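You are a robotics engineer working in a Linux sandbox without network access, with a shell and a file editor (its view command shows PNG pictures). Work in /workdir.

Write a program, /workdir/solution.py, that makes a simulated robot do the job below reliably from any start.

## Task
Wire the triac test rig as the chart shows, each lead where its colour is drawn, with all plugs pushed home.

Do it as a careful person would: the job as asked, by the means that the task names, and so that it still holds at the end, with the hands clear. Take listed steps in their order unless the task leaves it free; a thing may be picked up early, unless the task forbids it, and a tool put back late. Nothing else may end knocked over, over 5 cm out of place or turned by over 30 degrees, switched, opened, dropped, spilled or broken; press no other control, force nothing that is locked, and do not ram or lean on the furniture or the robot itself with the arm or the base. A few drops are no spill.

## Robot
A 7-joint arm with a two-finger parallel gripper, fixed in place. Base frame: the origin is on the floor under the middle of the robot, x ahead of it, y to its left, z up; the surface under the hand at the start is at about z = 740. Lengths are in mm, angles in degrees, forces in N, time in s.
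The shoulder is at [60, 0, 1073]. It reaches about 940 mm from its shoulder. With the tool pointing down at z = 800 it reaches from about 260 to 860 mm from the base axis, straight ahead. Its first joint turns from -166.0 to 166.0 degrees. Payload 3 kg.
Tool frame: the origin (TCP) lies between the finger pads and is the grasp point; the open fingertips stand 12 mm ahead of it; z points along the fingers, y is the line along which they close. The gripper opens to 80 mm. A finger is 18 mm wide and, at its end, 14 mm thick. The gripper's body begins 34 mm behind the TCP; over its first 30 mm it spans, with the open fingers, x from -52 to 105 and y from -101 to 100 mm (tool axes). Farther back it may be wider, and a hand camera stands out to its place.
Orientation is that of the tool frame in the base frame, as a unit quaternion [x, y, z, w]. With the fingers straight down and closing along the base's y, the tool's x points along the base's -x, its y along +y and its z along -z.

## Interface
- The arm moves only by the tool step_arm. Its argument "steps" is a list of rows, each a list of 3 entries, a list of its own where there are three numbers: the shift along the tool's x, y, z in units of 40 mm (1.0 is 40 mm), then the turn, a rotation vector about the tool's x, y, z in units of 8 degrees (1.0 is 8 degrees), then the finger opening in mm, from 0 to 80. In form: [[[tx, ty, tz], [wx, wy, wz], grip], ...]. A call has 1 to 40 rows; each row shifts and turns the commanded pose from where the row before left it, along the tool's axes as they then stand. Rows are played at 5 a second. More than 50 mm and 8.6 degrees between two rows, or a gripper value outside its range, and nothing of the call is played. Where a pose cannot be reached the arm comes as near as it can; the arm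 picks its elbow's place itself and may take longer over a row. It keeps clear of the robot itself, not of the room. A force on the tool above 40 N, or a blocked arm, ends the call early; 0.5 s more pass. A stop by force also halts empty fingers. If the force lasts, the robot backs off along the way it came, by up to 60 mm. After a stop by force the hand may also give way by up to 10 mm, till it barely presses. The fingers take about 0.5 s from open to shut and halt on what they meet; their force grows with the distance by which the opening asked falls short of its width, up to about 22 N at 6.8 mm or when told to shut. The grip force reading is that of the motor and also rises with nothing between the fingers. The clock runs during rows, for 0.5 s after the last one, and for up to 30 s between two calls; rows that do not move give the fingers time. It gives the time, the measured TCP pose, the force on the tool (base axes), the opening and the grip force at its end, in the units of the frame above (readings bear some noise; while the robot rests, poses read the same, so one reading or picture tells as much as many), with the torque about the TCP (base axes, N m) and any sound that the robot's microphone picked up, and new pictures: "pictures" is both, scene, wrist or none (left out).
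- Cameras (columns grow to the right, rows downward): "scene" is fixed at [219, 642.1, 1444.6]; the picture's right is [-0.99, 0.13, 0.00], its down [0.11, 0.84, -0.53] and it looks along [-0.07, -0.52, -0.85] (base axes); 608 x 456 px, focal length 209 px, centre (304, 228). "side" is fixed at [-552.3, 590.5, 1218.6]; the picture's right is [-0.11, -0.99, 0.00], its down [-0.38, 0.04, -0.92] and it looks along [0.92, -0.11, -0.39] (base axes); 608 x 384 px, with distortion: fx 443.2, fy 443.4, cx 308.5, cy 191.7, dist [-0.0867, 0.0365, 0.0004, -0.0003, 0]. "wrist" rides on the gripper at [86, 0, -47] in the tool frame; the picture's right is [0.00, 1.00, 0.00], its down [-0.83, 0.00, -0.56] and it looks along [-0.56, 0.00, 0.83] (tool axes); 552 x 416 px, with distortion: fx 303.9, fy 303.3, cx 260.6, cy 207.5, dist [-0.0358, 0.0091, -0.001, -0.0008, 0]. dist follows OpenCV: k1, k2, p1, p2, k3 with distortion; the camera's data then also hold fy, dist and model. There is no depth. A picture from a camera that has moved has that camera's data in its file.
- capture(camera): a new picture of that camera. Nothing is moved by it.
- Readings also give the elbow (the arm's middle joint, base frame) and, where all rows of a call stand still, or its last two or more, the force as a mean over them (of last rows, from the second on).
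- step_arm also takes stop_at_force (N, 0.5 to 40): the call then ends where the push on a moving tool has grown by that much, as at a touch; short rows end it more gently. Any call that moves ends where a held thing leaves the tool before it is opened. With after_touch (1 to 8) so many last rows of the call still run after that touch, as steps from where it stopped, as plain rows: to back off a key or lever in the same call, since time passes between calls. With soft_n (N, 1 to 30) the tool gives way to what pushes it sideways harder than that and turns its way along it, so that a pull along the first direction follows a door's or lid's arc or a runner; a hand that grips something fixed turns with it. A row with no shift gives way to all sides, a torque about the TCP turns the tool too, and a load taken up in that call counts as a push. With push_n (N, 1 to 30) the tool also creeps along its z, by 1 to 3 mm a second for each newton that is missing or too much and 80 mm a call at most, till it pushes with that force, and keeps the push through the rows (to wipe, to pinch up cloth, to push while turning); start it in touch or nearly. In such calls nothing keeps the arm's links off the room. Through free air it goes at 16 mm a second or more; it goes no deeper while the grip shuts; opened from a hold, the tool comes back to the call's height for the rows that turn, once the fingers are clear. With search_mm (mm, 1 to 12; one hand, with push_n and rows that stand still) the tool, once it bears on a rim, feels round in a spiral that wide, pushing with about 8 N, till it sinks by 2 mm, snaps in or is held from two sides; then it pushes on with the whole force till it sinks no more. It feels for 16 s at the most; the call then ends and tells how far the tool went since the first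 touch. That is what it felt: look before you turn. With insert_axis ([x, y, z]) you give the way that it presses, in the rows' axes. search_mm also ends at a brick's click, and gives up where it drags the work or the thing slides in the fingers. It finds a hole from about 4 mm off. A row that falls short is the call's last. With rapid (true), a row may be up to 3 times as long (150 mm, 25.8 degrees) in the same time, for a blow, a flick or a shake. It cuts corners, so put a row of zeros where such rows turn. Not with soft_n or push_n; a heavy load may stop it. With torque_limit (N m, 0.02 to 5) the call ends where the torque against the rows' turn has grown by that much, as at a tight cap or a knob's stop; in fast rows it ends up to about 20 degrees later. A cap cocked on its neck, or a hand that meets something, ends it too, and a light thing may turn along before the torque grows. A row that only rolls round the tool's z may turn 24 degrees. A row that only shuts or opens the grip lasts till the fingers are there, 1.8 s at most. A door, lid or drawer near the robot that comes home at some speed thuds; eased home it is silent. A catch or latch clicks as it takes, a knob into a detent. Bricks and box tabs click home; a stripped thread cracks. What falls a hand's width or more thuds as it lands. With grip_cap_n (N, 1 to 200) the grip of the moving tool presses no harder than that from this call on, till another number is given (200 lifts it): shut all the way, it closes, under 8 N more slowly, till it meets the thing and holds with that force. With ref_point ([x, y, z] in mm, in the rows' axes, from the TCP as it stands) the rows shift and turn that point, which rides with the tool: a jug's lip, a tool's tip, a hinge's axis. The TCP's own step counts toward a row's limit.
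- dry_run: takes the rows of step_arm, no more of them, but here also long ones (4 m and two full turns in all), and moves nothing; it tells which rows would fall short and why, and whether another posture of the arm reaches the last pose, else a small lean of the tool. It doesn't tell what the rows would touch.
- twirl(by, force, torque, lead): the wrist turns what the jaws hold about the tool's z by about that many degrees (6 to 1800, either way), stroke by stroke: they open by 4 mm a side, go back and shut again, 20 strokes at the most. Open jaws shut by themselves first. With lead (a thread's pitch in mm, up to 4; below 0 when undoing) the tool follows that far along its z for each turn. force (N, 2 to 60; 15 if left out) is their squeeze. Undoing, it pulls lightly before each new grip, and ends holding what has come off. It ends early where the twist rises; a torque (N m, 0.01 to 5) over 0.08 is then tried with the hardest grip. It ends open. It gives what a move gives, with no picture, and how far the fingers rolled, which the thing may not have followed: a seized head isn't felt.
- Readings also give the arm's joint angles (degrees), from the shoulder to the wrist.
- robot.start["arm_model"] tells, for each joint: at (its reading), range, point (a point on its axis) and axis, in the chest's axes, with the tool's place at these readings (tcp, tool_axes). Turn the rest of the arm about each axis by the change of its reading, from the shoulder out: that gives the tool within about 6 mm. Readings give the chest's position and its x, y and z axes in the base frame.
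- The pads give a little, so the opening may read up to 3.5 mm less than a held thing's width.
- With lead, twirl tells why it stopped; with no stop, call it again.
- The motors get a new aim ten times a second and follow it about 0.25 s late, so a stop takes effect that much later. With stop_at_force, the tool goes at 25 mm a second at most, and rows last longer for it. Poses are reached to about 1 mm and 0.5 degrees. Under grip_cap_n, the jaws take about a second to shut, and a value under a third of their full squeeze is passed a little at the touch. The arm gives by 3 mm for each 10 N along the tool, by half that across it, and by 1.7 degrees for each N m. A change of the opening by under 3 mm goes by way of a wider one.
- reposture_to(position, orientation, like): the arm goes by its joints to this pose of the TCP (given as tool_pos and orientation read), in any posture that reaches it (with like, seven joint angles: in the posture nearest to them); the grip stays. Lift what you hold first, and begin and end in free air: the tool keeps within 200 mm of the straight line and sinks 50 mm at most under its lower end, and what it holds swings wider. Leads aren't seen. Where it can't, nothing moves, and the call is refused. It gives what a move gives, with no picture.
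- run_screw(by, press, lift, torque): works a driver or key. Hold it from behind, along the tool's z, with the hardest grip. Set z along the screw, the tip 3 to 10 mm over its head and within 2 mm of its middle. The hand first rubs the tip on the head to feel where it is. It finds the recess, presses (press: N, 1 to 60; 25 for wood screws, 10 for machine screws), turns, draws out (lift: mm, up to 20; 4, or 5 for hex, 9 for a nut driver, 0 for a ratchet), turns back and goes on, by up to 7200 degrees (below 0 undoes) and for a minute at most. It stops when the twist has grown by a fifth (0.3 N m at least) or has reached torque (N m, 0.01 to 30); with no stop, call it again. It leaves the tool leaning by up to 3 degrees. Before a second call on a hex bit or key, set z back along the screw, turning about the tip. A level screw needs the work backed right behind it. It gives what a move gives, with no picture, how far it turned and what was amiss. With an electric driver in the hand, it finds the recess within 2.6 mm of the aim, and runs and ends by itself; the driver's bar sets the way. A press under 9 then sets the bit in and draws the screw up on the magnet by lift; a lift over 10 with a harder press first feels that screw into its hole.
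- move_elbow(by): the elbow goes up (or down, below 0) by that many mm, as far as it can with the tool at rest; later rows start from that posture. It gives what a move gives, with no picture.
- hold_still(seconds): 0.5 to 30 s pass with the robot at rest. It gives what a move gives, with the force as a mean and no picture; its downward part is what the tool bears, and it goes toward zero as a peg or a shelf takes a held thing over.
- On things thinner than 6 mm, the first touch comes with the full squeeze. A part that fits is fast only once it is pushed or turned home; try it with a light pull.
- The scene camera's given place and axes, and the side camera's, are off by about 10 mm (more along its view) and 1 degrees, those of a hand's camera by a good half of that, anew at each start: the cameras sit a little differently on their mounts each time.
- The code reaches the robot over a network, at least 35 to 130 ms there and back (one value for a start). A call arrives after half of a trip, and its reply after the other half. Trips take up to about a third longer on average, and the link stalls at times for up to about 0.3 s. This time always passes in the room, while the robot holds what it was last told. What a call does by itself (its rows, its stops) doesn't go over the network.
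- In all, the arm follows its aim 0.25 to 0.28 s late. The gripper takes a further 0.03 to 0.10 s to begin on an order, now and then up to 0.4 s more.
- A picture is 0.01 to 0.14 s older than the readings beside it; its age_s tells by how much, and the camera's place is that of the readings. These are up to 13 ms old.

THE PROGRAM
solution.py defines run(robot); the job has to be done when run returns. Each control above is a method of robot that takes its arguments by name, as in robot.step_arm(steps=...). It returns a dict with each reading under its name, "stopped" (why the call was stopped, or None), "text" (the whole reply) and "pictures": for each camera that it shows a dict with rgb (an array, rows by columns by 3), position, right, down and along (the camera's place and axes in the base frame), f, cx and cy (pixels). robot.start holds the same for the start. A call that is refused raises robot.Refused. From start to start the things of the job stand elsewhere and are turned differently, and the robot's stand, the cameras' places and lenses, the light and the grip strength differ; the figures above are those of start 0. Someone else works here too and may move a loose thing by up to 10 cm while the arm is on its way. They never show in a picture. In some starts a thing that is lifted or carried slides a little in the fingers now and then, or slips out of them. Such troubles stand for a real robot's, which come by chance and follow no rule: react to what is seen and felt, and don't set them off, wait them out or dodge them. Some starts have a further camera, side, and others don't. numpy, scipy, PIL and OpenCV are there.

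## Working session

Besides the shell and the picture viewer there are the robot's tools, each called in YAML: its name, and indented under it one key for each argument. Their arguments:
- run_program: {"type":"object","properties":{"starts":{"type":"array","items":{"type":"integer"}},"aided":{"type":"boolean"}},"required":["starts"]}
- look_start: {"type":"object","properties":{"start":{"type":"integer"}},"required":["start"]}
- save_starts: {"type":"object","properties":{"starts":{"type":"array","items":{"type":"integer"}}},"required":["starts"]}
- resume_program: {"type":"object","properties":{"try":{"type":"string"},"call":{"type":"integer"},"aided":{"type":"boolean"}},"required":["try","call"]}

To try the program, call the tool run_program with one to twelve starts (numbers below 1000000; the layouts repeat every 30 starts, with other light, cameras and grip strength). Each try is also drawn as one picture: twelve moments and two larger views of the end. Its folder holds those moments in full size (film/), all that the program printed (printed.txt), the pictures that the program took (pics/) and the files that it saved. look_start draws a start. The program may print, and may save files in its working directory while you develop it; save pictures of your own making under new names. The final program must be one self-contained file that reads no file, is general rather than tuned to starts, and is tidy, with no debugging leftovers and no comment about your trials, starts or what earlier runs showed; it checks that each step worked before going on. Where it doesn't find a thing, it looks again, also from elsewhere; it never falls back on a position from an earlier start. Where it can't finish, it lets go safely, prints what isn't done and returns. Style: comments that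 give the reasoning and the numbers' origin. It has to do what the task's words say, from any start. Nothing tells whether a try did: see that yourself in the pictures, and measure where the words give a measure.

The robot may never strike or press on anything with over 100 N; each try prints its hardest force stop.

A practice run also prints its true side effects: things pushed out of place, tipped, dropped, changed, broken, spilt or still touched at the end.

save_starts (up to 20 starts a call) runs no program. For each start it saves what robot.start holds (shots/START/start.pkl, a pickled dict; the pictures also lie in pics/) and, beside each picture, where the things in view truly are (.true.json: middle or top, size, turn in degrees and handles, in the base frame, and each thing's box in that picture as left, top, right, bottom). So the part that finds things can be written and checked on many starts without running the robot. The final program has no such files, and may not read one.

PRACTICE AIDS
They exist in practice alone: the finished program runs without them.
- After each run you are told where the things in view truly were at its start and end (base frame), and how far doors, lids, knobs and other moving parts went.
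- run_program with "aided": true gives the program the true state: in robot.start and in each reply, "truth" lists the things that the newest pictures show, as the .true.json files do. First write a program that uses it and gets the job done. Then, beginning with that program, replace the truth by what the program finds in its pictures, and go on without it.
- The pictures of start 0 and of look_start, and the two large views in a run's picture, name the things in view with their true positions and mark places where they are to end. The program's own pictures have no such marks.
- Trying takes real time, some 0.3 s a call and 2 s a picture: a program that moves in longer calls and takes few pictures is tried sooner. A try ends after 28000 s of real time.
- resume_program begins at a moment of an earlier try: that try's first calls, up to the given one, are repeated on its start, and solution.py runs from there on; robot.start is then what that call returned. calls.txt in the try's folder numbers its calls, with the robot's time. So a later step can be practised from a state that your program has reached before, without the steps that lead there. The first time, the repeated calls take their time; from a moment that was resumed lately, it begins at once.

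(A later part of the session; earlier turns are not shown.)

View /workdir/v/side_n6.png

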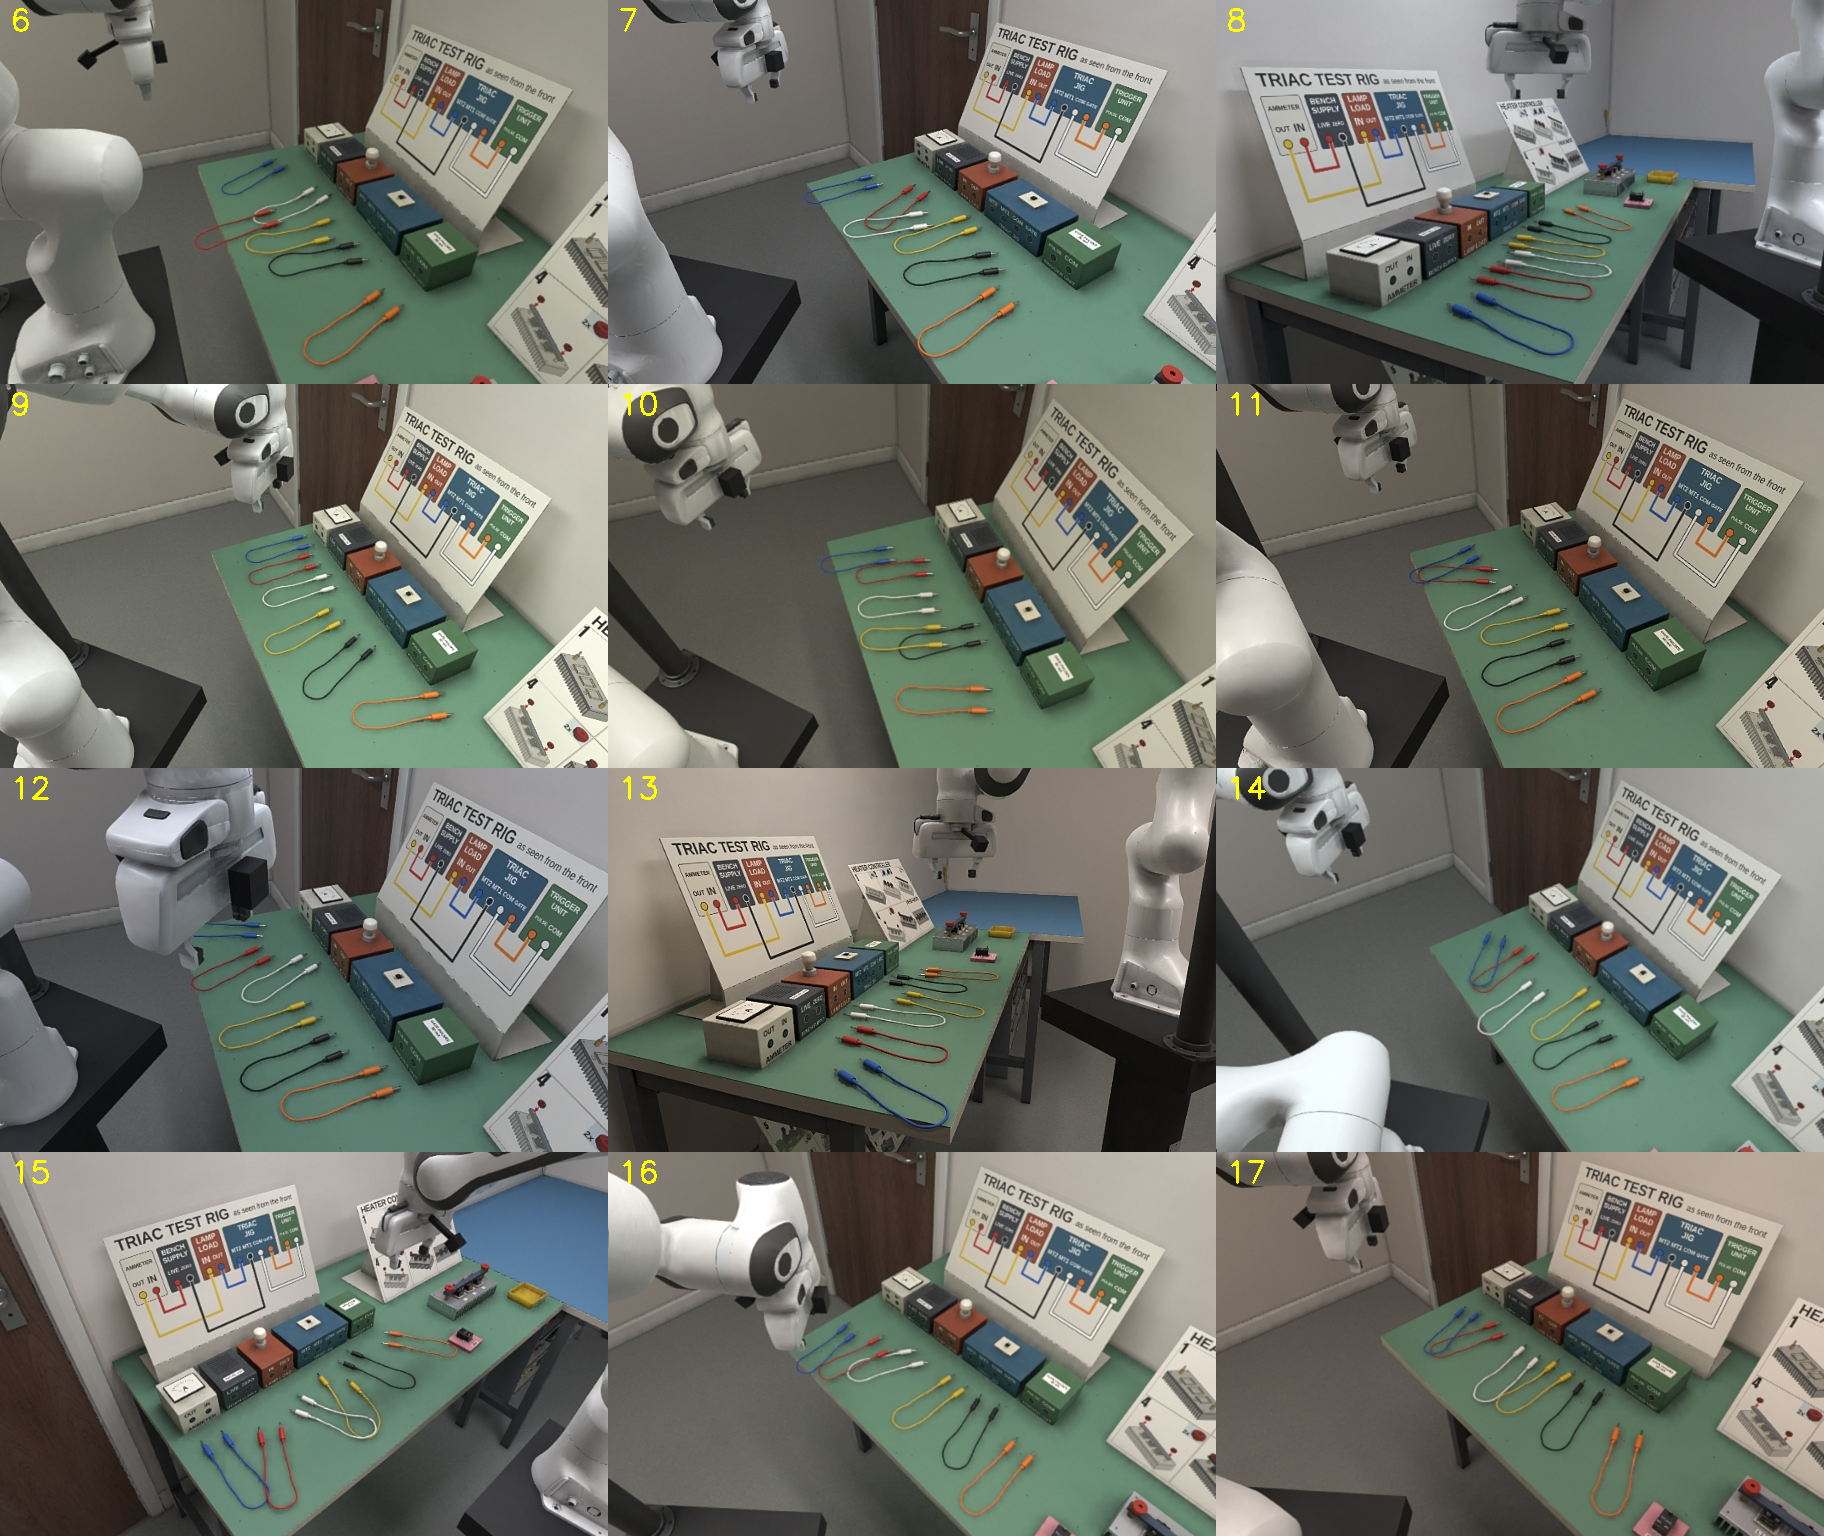

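View /workdir/v/side_n18.png

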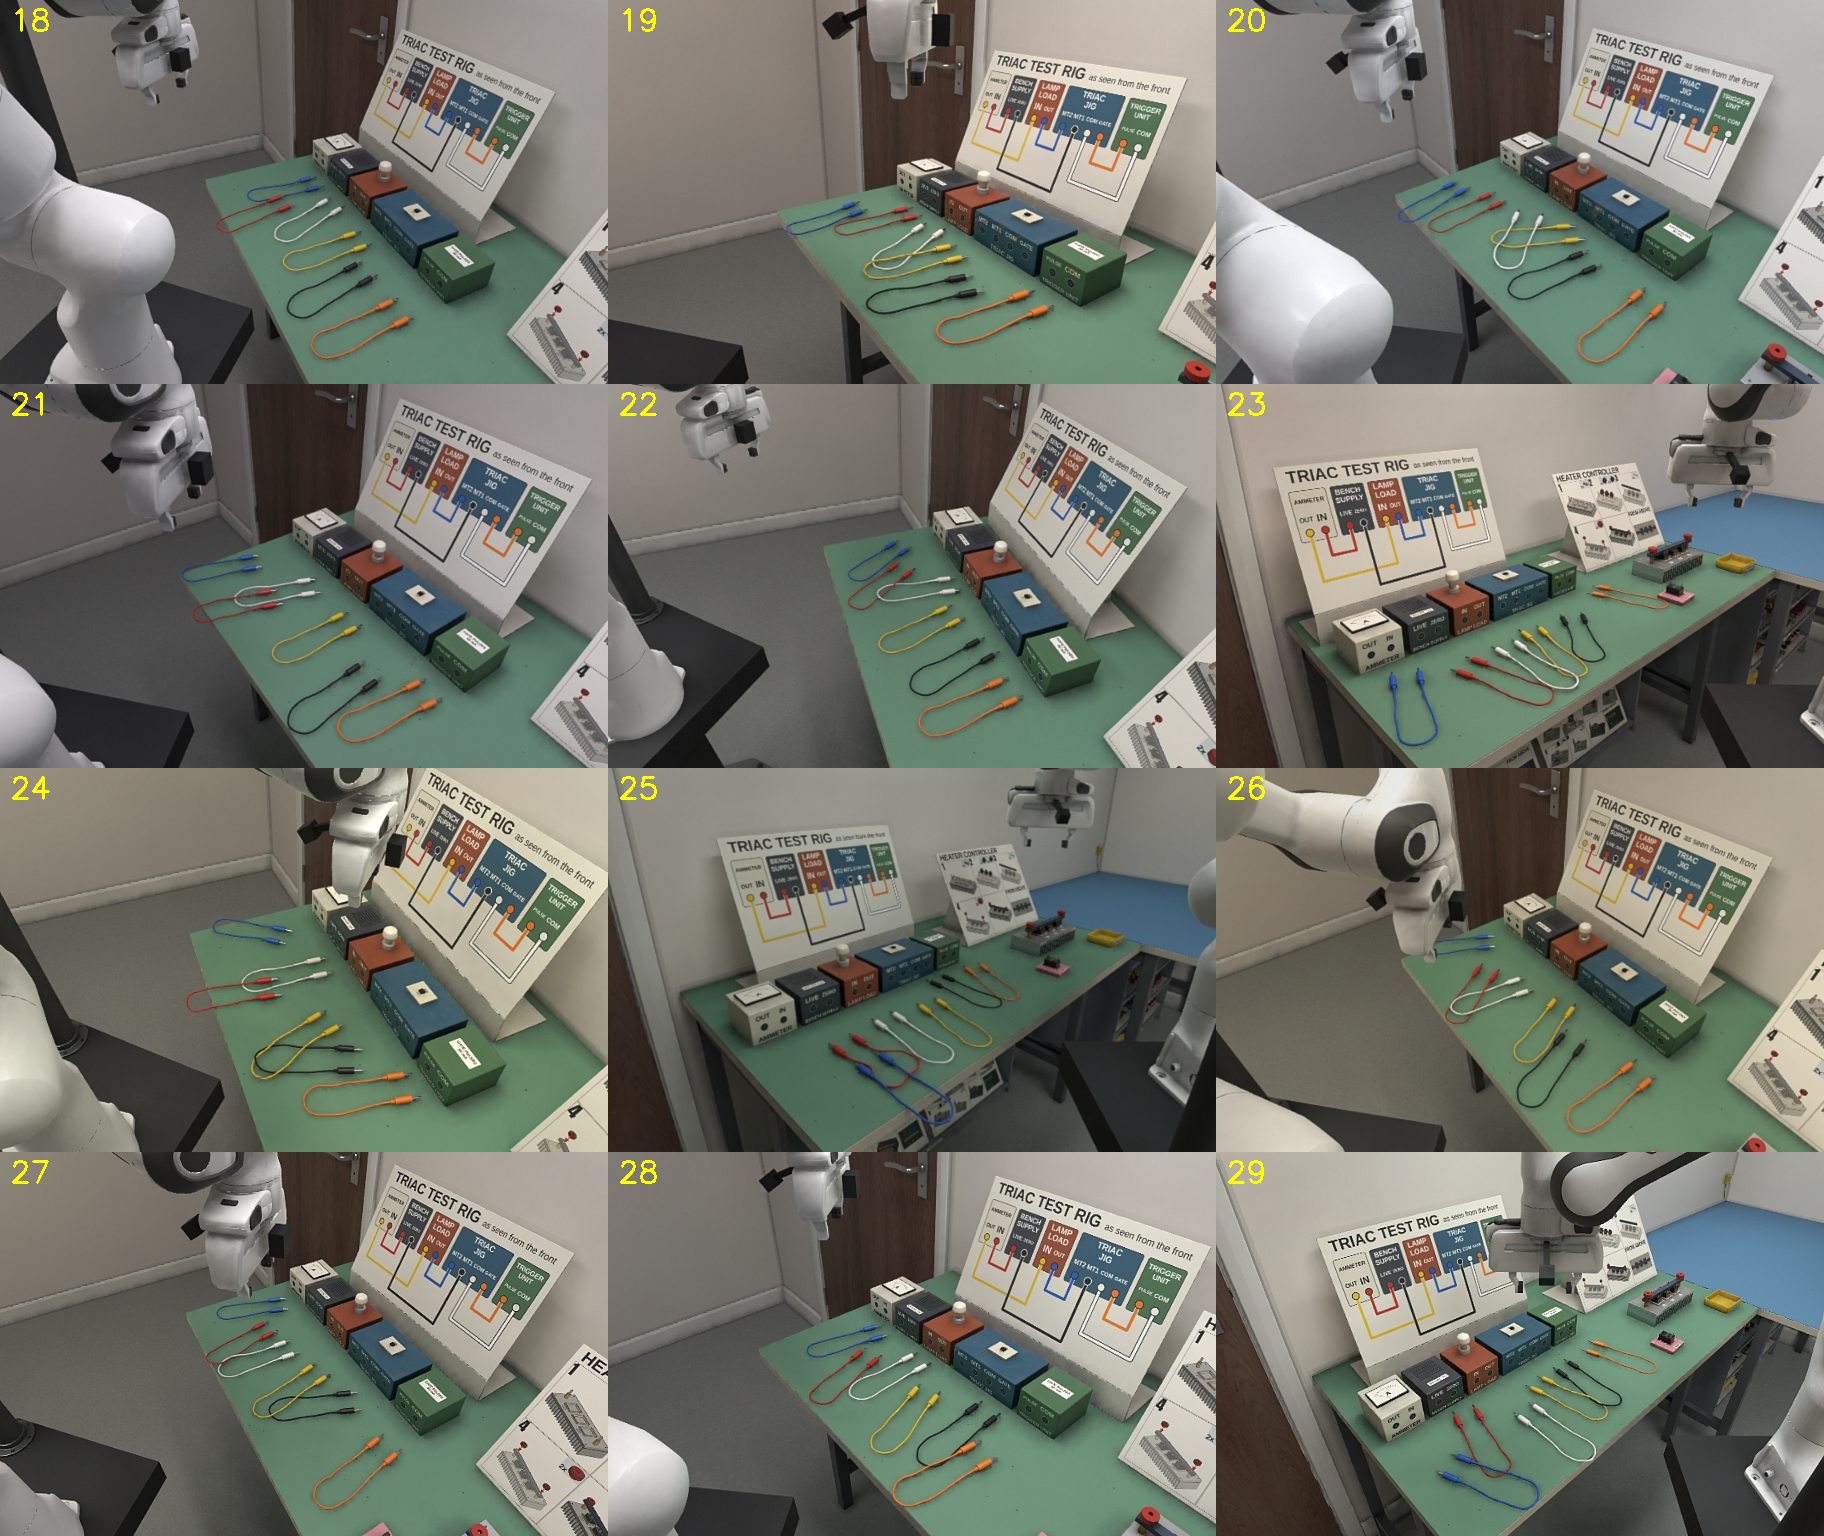

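```bash
cd /workdir; python3 -c "
import json,glob,collections,numpy as np
names=collections.Counter()
for f in glob.glob('shots/*/pics/*.true.json'):
    d=json.load(open(f))
    for t in d['things']: names[t['name']]+=1
print(names)
for i in range(30):
    T={}
    for c in ['scene','side','wrist']:
        for t in json.load(open(f'shots/{i}/pics/000_{c}.true.json'))['things']:
            if 'plug' in t['name']: T[(t['name'],tuple(t['centre']))]=t
    P=np.array([t['centre'] for t in T.values()])
    print(i,len(T),P.mean(0).round(),P.min(0),P.max(0),[ (t['name'][:3],t['yaw'],t['tilt'],t['centre'][2]) for t in T.values() if t['centre'][2]>747 or abs(t['tilt']-90)>3])
"
```

```text
Counter({'red plug': 180, 'yellow plug': 180, 'blue plug': 180, 'black plug': 180, 'white plug': 180, 'red lead': 90, 'yellow lead': 90, 'blue lead': 90, 'black lead': 90, 'white lead': 90, 'orange lead': 90})
0 10 [243. 569. 746.] [ 69. 419. 746.] [427. 751. 746.] []
1 10 [565. 226. 746.] [504.   3. 746.] [616. 440. 746.] []
2 10 [270. 579. 746.] [159. 415. 746.] [396. 746. 747.] []
3 10 [202. 522. 746.] [ -4. 393. 746.] [379. 633. 746.] []
4 10 [726. 131. 746.] [663. -99. 746.] [766. 351. 746.] []
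5 10 [326. 576. 746.] [191. 433. 746.] [487. 754. 746.] []
6 10 [499. 206. 746.] [409.   7. 746.] [556. 445. 746.] []
7 10 [367. 482. 746.] [172. 328. 746.] [530. 602. 746.] []
8 10 [173. 575. 746.] [  3. 442. 746.] [347. 704. 746.] []
9 10 [309. 586. 746.] [172. 422. 746.] [472. 758. 746.] []
10 10 [251. 589. 746.] [ 75. 473. 746.] [405. 694. 746.] []
11 10 [209. 475. 746.] [ 22. 335. 746.] [377. 604. 746.] []
12 10 [324. 446. 746.] [159. 283. 746.] [502. 598. 746.] []
13 10 [208. 603. 746.] [ 10. 465. 746.] [403. 735. 746.] []
14 10 [223. 556. 746.] [ 32. 414. 746.] [392. 678. 746.] []
15 10 [569. 284. 746.] [527.  64. 746.] [607. 515. 746.] []
16 10 [330. 594. 746.] [132. 455. 746.] [524. 721. 749.] [('red', -56.0, 88, 749.0)]
17 10 [361. 604. 746.] [180. 463. 746.] [528. 752. 746.] []
18 10 [211. 522. 746.] [ 68. 359. 746.] [353. 669. 746.] []
19 10 [339. 599. 746.] [150. 417. 746.] [471. 716. 746.] []
20 10 [221. 550. 746.] [ 14. 399. 746.] [380. 670. 746.] []
21 10 [312. 521. 746.] [137. 337. 746.] [481. 673. 746.] []
22 10 [409. 536. 746.] [228. 397. 746.] [599. 664. 746.] []
23 10 [267. 588. 746.] [141. 417. 746.] [406. 776. 746.] []
24 10 [221. 472. 746.] [ 86. 320. 746.] [370. 640. 746.] []
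25 10 [228. 536. 746.] [ 62. 429. 746.] [433. 648. 746.] []
26 10 [252. 585. 746.] [118. 422. 746.] [401. 771. 746.] []
27 10 [329. 593. 746.] [210. 443. 746.] [497. 772. 746.] []
28 10 [325. 564. 746.] [199. 425. 746.] [501. 722. 746.] []
29 10 [236. 547. 746.] [ 43. 409. 746.] [399. 673. 746.] []
```

look_start:
  start: 14

```text
time: 0.0
tool_pos: [-163.0, 457.0, 1117.8]
orientation: [-0.001, 1.0, 0.0, 0.0]
ft_force: [1.2, -0.3, -0.3]
ft_torque: [-0.02, 0.03, -0.01]
opening: 79.9
grip_force: 0.2
joint angles: [15.6, -68.4, 66.8, 115.9, 60.1, 99.7, 72.5]
elbow: [-234.1, -4.4, 1219.1]
chest position: [0.2, -0.2, 1073.0]
chest axes: [[1.0, 0.0, 0.0], [0.0, 1.0, 0.0], [0.0, 0.0, 1.0]]
pictures: runs/003_start14/pics/000_scene.png, runs/003_start14/pics/000_wrist.png, runs/003_start14/pics/000_side.png
```

```bash
cd /workdir; mkdir -p dev; cat > dev/base.py <<'EOF'
import numpy as np, cv2, pickle, time
from scipy.spatial.transform import Rotation as Rot

def unit(v):
    v=np.asarray(v,float); return v/np.linalg.norm(v,axis=-1,keepdims=True)

class Cam:
    def __init__(s,p):
        s.rgb=p.get('rgb'); s.pos=np.array(p['position'],float)
        R=np.array([p['right'],p['down'],p['along']],float).T
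        u,_,vt=np.linalg.svd(R); s.R=u@vt
        s.K=np.array([[p['f'],0,p['cx']],[0,p.get('fy',p['f']),p['cy']],[0,0,1.]])
        s.dist=np.array(p.get('dist',np.zeros(5)),float)
    def project(s,P):
        P=np.asarray(P,float); q=(P-s.pos)@s.R
        z=np.maximum(q[...,2],1e-6); x=q[...,0]/z; y=q[...,1]/z
        r2=np.minimum(x*x+y*y,4); k1,k2,p1,p2,k3=s.dist
        g=1+r2*(k1+r2*(k2+r2*k3))
        xd=x*g+2*p1*x*y+p2*(r2+2*x*x); yd=y*g+p1*(r2+2*y*y)+2*p2*x*y
        return np.stack([s.K[0,0]*xd+s.K[0,2],s.K[1,1]*yd+s.K[1,2]],-1)
    def ray(s,uv):
        uv=np.asarray(uv,float)
        n=cv2.undistortPoints(uv.reshape(-1,1,2),s.K,s.dist).reshape(-1,2)
        d=np.c_[n,np.ones(len(n))]@s.R.T
        return unit(d).reshape(uv.shape[:-1]+(3,))
    def on_z(s,uv,z):
        d=s.ray(uv); return s.pos+d*((z-s.pos[2])/d[...,2])[...,None]

def tool_R(yaw,tilt=0.):
    """fingers down, camera side (tool x) opposite to heading yaw; tilt>0 points the fingers ahead"""
    a=np.radians(yaw); f=np.array([np.cos(a),np.sin(a),0]); l=np.array([-np.sin(a),np.cos(a),0]); up=np.array([0,0,1.])
    t=np.radians(tilt)
    z=-up*np.cos(t)+f*np.sin(t); x=np.cross(l,z)
    return np.array([x,l,z]).T

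class Arm:
    def __init__(s,robot):
        s.r=robot; s.last=robot.start; s.grip=80.
    @property
    def p(s): return np.array(s.last['tool_pos'],float)
    @property
    def R(s): return Rot.from_quat(s.last['orientation']).as_matrix()
    def rows(s,p0,R0,p1,R1,grip,mm=40,deg=8):
        rv=Rot.from_matrix(R0.T@R1).as_rotvec()
        n=max(1,int(np.ceil(max(np.linalg.norm(p1-p0)/mm,np.degrees(np.linalg.norm(rv))/deg))))
        out=[];R=R0
        for i in range(n):
            out.append([list(R.T@(p1-p0)/n/40),list(np.degrees(rv)/n/8),grip])
            R=R@Rot.from_rotvec(rv/n).as_matrix()
        return out
    def go(s,p,R=None,grip=None,mm=40,deg=8,still=1,**kw):
        if grip is not None: s.grip=grip
        R=s.R if R is None else R
        rows=s.rows(s.p,s.R,np.array(p,float),R,s.grip,mm,deg)+[[[0,0,0],[0,0,0],s.grip]]*still
        while rows:
            s.last=s.r.step_arm(steps=rows[:40],**kw); rows=rows[40:]
            if s.last['stopped']: break
        return s.last
EOF
python3 -c "
import sys; sys.path.insert(0,'dev')
from base import *
s=pickle.load(open('shots/0/start.pkl','rb'))
c=Cam(s['pictures']['side'])
for uv in [(376,731),(475,687),(848,480),(790,512)]:
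    print(c.on_z(np.array(uv)/2.5,740).round())
"

```

```text
[142. 801. 740.]
[194. 736. 740.]
[569. 375. 740.]
[491. 450. 740.]
```

```bash
cd /workdir; cat dev/base.py > solution.py; cat >> solution.py <<'EOF'

def run(robot):
    import os
    print(os.getcwd(), os.path.exists('/workdir/dev/base.py'))
    a=Arm(robot)
    log=[]
    yaw=45; f=np.array([np.cos(np.radians(yaw)),np.sin(np.radians(yaw)),0]); l=np.array([-f[1],f[0],0]); c=np.array([355,588,740.])
    def at(back,left,up,tilt,dy=0):
        p=c-f*back+l*left+np.array([0,0,up]); R=tool_R(yaw+dy,tilt)
        r=a.go(p,R,still=2,pictures='wrist')
        print('aim',p.round(1),'got',r['tool_pos'],np.degrees(Rot.from_matrix(R.T@a.R).as_rotvec()).round(2),r['stopped'],r['time'],r['joint angles'])
        log.append(r)
    at(180,0,300,0)
    at(180,0,250,35)
    at(130,200,100,30)
    at(130,70,100,30)
    at(130,-70,100,30)
    at(130,-200,100,30)
    at(60,-70,70,20)
    at(60,-70,70,0)
    at(130,-70,70,0)
    print(a.last['text'])
    a.grip=10
    at(130,-70,70,0)
    r=robot.step_arm(steps=[[[0,0,0],[0,0,0],10]]*3,pictures='both'); print(r['text']); log.append(r)
    pickle.dump(log,open('log.pkl','wb'))
EOF
```

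```text
(no output)
```

run_program:
  starts: [0]

```text
start 0: the program ran to its end; ended at 20 s after 11 calls; force stops 0; side effects: none; picture: runs/004_start0/film.png
truly, at the start (base frame, mm): red lead middle [111.0, 553.0, 744.0]; red plug middle [153.0, 654.0, 746.0], turned -33.0 degrees; red plug middle [190.0, 623.0, 746.0], turned -34.0 degrees; yellow lead middle [230.0, 419.0, 743.0]; yellow plug middle [300.0, 500.0, 746.0], turned -54.0 degrees; yellow plug middle [329.0, 461.0, 746.0], turned -54.0 degrees; blue lead middle [21.0, 655.0, 743.0]; blue plug middle [69.0, 751.0, 746.0], turned -40.0 degrees; blue plug middle [106.0, 721.0, 746.0], turned -40.0 degrees; black lead middle [340.0, 357.0, 744.0]; black plug middle [390.0, 451.0, 746.0], turned -41.0 degrees; black plug middle [427.0, 419.0, 746.0], turned -41.0 degrees; white lead middle [134.0, 528.0, 743.0]; white plug middle [231.0, 582.0, 746.0], turned -68.0 degrees; white plug middle [238.0, 531.0, 746.0], turned -72.0 degrees; orange lead middle [294.0, 276.0, 743.0]
truly, at the end (base frame, mm): red lead middle [111.0, 553.0, 744.0]; red plug middle [153.0, 654.0, 746.0], turned -33.0 degrees; red plug middle [190.0, 623.0, 746.0], turned -34.0 degrees; yellow lead middle [230.0, 419.0, 743.0]; yellow plug middle [300.0, 500.0, 746.0], turned -54.0 degrees; yellow plug middle [329.0, 461.0, 746.0], turned -54.0 degrees; blue lead middle [21.0, 655.0, 743.0]; blue plug middle [69.0, 751.0, 746.0], turned -40.0 degrees; blue plug middle [106.0, 721.0, 746.0], turned -40.0 degrees; black lead middle [340.0, 357.0, 744.0]; black plug middle [390.0, 451.0, 746.0], turned -41.0 degrees; black plug middle [427.0, 419.0, 746.0], turned -41.0 degrees; white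 lead middle [134.0, 528.0, 743.0]; white plug middle [231.0, 582.0, 746.0], turned -68.0 degrees; white plug middle [238.0, 531.0, 746.0], turned -72.0 degrees; orange lead middle [294.0, 276.0, 743.0]
/workdir/runs/004_start0 True
aim [ 227.7  460.7 1040. ] got [227.0, 463.0, 1038.8] [ 0.21  0.09 -0.03] None 2.4 [52.0, -7.6, 17.9, 131.9, 2.6, 55.5, 23.2]
aim [227.7 460.7 990. ] got [228.4, 459.8, 990.7] [0.02 0.1  0.14] None 4.5 [25.8, -13.3, 41.0, 153.1, -44.6, 6.5, 66.8]
aim [121.7 637.5 840. ] got [121.5, 636.4, 841.3] [-0.07 -0.14 -0.04] None 6.9 [42.3, 42.2, 46.9, 114.2, -89.9, 42.7, 104.9]
aim [213.6 545.6 840. ] got [211.6, 544.0, 840.4] [-0.07 -0.14 -0.04] None 8.7 [28.5, 31.1, 44.2, 128.7, -97.4, 30.0, 107.5]
aim [312.6 446.6 840. ] got [312.1, 448.7, 840.2] [-0.07 -0.14 -0.04] None 10.6 [15.0, 24.0, 38.7, 135.6, -110.5, 16.8, 109.0]
aim [404.5 354.7 840. ] got [407.9, 355.0, 838.4] [0.19 0.21 0.05] None 12.4 [-4.8, 25.2, 39.9, 135.7, -121.6, 9.3, 103.3]
aim [362.1 496.1 810. ] got [359.4, 496.8, 810.5] [0.   0.16 0.1 ] None 14.2 [14.1, 38.0, 40.1, 123.7, -80.9, 23.1, 74.4]
aim [362.1 496.1 810. ] got [363.4, 495.7, 809.8] [-0.02 -0.26 -0.18] None 15.8 [9.0, 45.1, 50.0, 116.5, -51.9, 43.6, 46.4]
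aim [312.6 446.6 810. ] got [313.9, 444.3, 810.2] [-0.04  0.11 -0.03] None 17.2 [2.9, 38.1, 53.3, 130.4, -53.7, 37.8, 51.5]
time: 17.2
tool_pos: [313.9, 444.3, 810.2]
orientation: [-0.383, 0.924, 0.0, -0.001]
ft_force: [-0.1, 0.8, 0.5]
mean force: [-0.84, -0.57, -0.33]
ft_torque: [0.03, -0.02, 0.02]
opening: 79.9
grip_force: 0.0
joint angles: [2.9, 38.1, 53.3, 130.4, -53.7, 37.8, 51.5]
elbow: [288.1, 77.7, 1290.3]
joints allow a turn about the tool's z of: [140.0, -270.0]
chest position: [-0.1, -0.0, 1072.9]
chest axes: [[1.0, 0.0, 0.0], [0.0, 1.0, 0.0], [0.0, 0.0, 1.0]]
aim [312.6 446.6 810. ] got [311.7, 446.0, 810.4] [-0.04  0.11 -0.03] None 18.4 [3.2, 38.1, 53.2, 130.3, -53.7, 37.8, 51.8]
time: 19.7
tool_pos: [311.7, 446.0, 810.4]
orientation: [-0.383, 0.924, 0.0, -0.001]
ft_force: [-0.1, -0.4, -0.4]
mean force: [0.03, 0.1, 0.21]
ft_torque: [0.01, -0.02, 0.02]
opening: 10.3
grip_force: 0.0
joint angles: [3.2, 38.1, 53.2, 130.3, -53.7, 37.8, 51.8]
elbow: [289.0, 76.2, 1294.2]
joints allow a turn about the tool's z of: [140.0, -270.0]
chest position: [-0.1, -0.0, 1072.9]
chest axes: [[1.0, 0.0, 0.0], [0.0, 1.0, 0.0], [0.0, 0.0, 1.0]]
```

```bash
cd /workdir; ls runs/004_start0 runs/004_start0/pics | head -60; cat runs/004_start0/calls.txt | cut -c1-200; cat > dev/mont.py <<'EOF'
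import sys,cv2,numpy as np
def mont(ims,cols,out,scale=1.0,labels=None):
    ims=[cv2.imread(i) if isinstance(i,str) else i for i in ims]
    ims=[cv2.resize(i,None,fx=scale,fy=scale,interpolation=cv2.INTER_CUBIC if scale>1 else cv2.INTER_AREA) for i in ims]
    H=max(i.shape[0] for i in ims);W=max(i.shape[1] for i in ims)
    ims=[cv2.copyMakeBorder(i,0,H-i.shape[0],0,W-i.shape[1],0) for i in ims]
    if labels:
        for i,l in zip(ims,labels): cv2.putText(i,str(l),(4,16),0,0.5,(0,255,255),1)
    while len(ims)%cols: ims.append(np.zeros_like(ims[0]))
    cv2.imwrite(out,np.vstack([np.hstack(ims[j:j+cols]) for j in range(0,len(ims),cols)]))
if __name__=='__main__':
    mont(sys.argv[4:],int(sys.argv[2]),sys.argv[1],float(sys.argv[3]),[s.split('/')[-1][:-4] for s in sys.argv[4:]])
EOF
python3 dev/mont.py v/m.png 3 1 $(ls runs/004_start0/pics/*wrist.png | tail -11 | grep -v 010_ | tail -9)
```

```text
runs/004_start0:
calls.txt
film
film.png
log.pkl
pics
printed.txt
solution.py

runs/004_start0/pics:
000_scene.json
000_scene.png
000_side.json
000_side.png
000_wrist.json
000_wrist.png
001_wrist.json
001_wrist.png
002_wrist.json
002_wrist.png
003_wrist.json
003_wrist.png
005_wrist.json
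005_wrist.png
006_wrist.json
006_wrist.png
007_wrist.json
007_wrist.png
009_wrist.json
009_wrist.png
010_wrist.json
010_wrist.png
011_wrist.json
011_wrist.png
012_wrist.json
012_wrist.png
014_scene.json
014_scene.png
014_wrist.json
014_wrist.png
1 2.4 s step_arm
2 4.5 s step_arm
3 6.9 s step_arm
4 8.7 s step_arm
5 10.6 s step_arm
6 12.4 s step_arm
7 14.2 s step_arm
8 15.8 s step_arm
9 17.2 s step_arm
10 18.4 s step_arm
11 19.7 s step_arm
```

View /workdir/v/m.png

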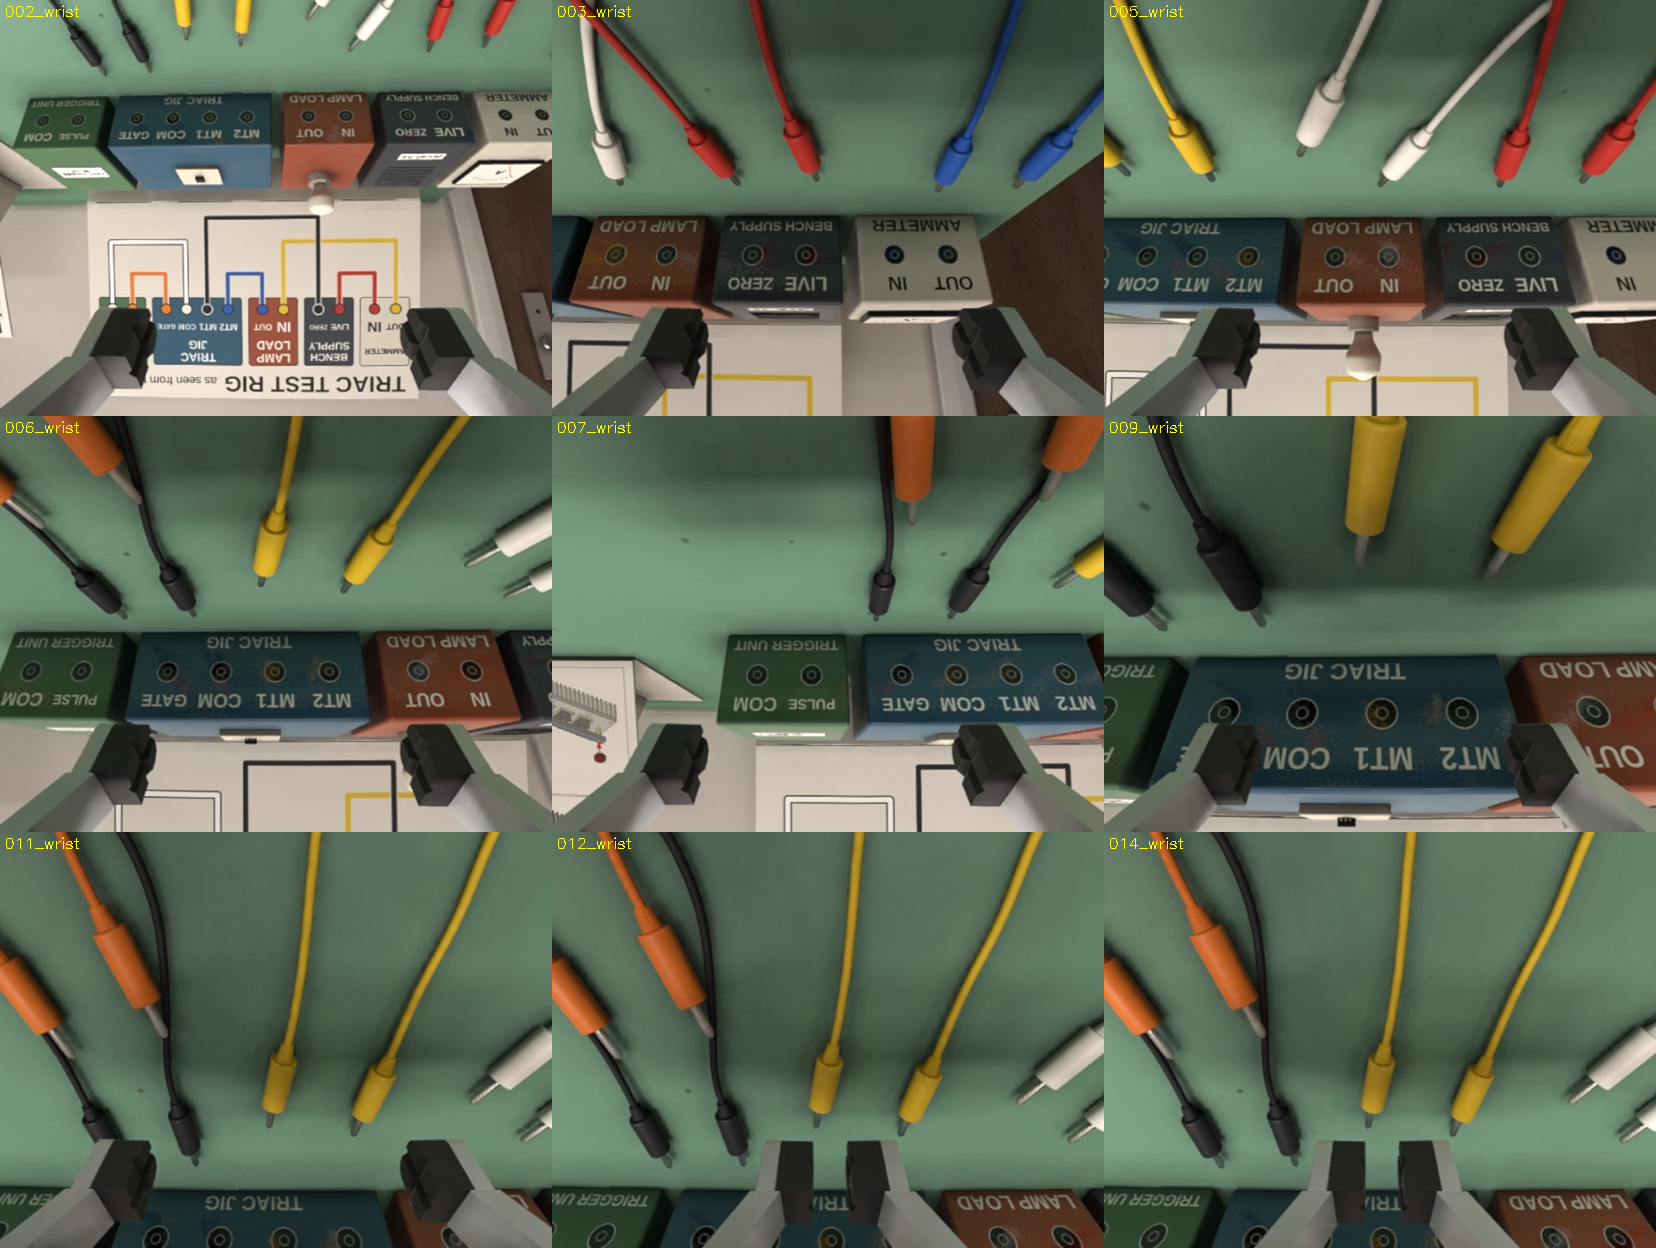

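```bash
cd /workdir; python3 -c "
import sys; sys.path.insert(0,'dev')
from mont import *
a=cv2.imread('runs/004_start0/pics/009_wrist.png')[230:400,60:400]
b=cv2.imread('runs/004_start0/pics/003_wrist.png')[180:350,120:460]
c=cv2.imread('runs/004_start0/pics/011_wrist.png')[50:220,0:340]
d=cv2.imread('runs/004_start0/pics/002_wrist.png')[60:230,0:340]
mont([a,b,c,d],2,'v/m.png',2.6)
"
```

```text
(no output)
```

View /workdir/v/m.png

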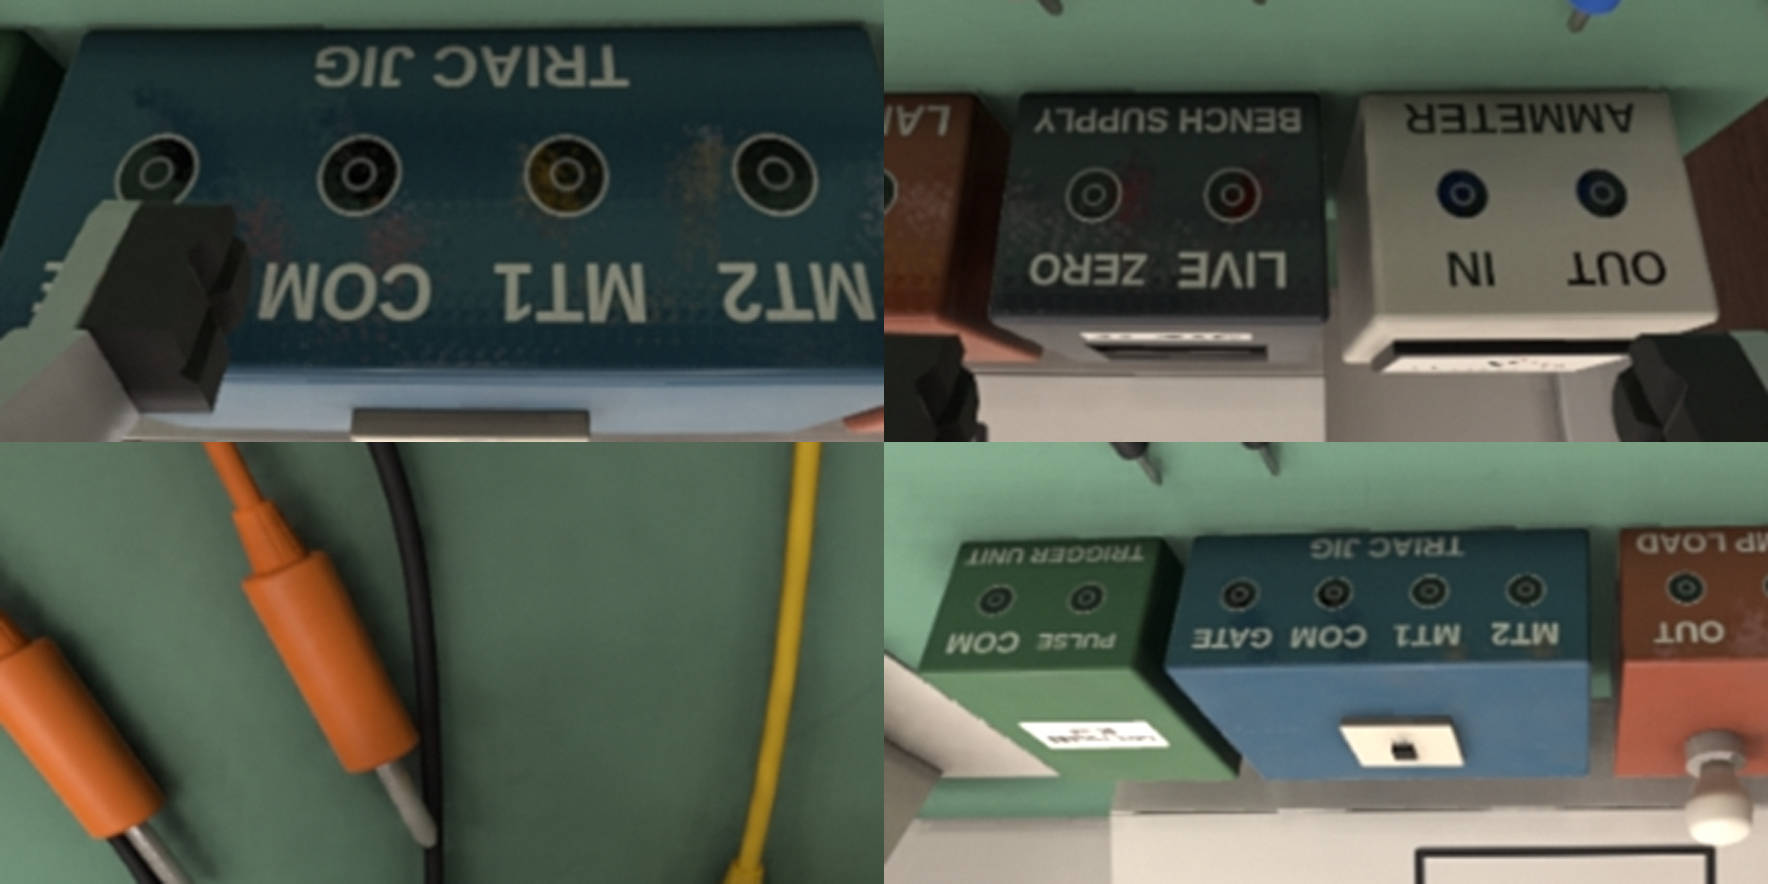

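```bash
cd /workdir; cat > dev/t1.py <<'EOF'
import sys; sys.path.insert(0,'dev')
from base import *; from mont import *
log=pickle.load(open('runs/004_start0/log.pkl','rb'))
C=[Cam(r['pictures']['wrist']) for r in log]
def tri(obs):
    A=np.zeros((3,3));b=np.zeros(3)
    for c,uv in obs:
        d=c.ray(uv);M=np.eye(3)-np.outer(d,d);A+=M;b+=M@c.pos
    return np.linalg.solve(A,b)
P=tri([(C[6],(277.7,297.3)),(C[4],(274,255)),(C[1],(209.6,117)),(C[5],(459,258)),(C[3],(93,257))])
print(P)
Q=tri([(C[2],(254,255)),(C[3],(426,256)),(C[1],(444,114))]);print(Q)
l=unit(Q-P);l[2]=0; print(np.degrees(np.arctan2(l[1],l[0]))-90)
ims=[]
for c in C[1:7]:
    s=np.arange(330,-270,-0.4); z=np.arange(810,730,-0.4)
    G=P*[1,1,0]+s[None,:,None]*l+z[:,None,None]*np.array([0,0,1.])
    uv=c.project(G).astype(np.float32)
    ims.append(cv2.remap(c.rgb,uv[...,0],uv[...,1],cv2.INTER_LINEAR)[...,::-1].copy())
mont(ims,1,'v/m.png')
for r,c in zip(log,C):
    R=Rot.from_quat(r['orientation']).as_matrix()
    print((R.T@(c.pos-r['tool_pos'])).round(2),Rot.from_matrix(R.T@c.R).as_rotvec(degrees=True).round(2))
EOF
python3 dev/t1.py
```

```text
[389.51937462 540.20232786 773.72223805]
[207.78660087 713.54451659 775.00445492]
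46.35367375246091
[ 86.13  -1.34 -48.06] [-26.78 -26.71  87.22]
[ 85.64  -1.08 -48.04] [-26.71 -26.67  87.14]
[ 85.51  -1.3  -47.91] [-26.78 -26.75  87.12]
[ 85.58  -1.01 -48.07] [-26.79 -26.74  87.11]
[ 85.84  -1.37 -48.33] [-26.77 -26.76  87.14]
[ 85.6   -0.65 -48.31] [-26.65 -26.79  87.18]
[ 85.59  -1.14 -48.2 ] [-26.78 -26.7   87.16]
[ 86.2   -1.13 -48.39] [-26.7 -26.7  87.2]
[ 86.14  -0.98 -48.34] [-26.79 -26.7   87.12]
[ 85.93  -1.19 -48.14] [-26.77 -26.69  87.13]
[ 85.93  -1.19 -48.14] [-26.77 -26.69  87.13]
```

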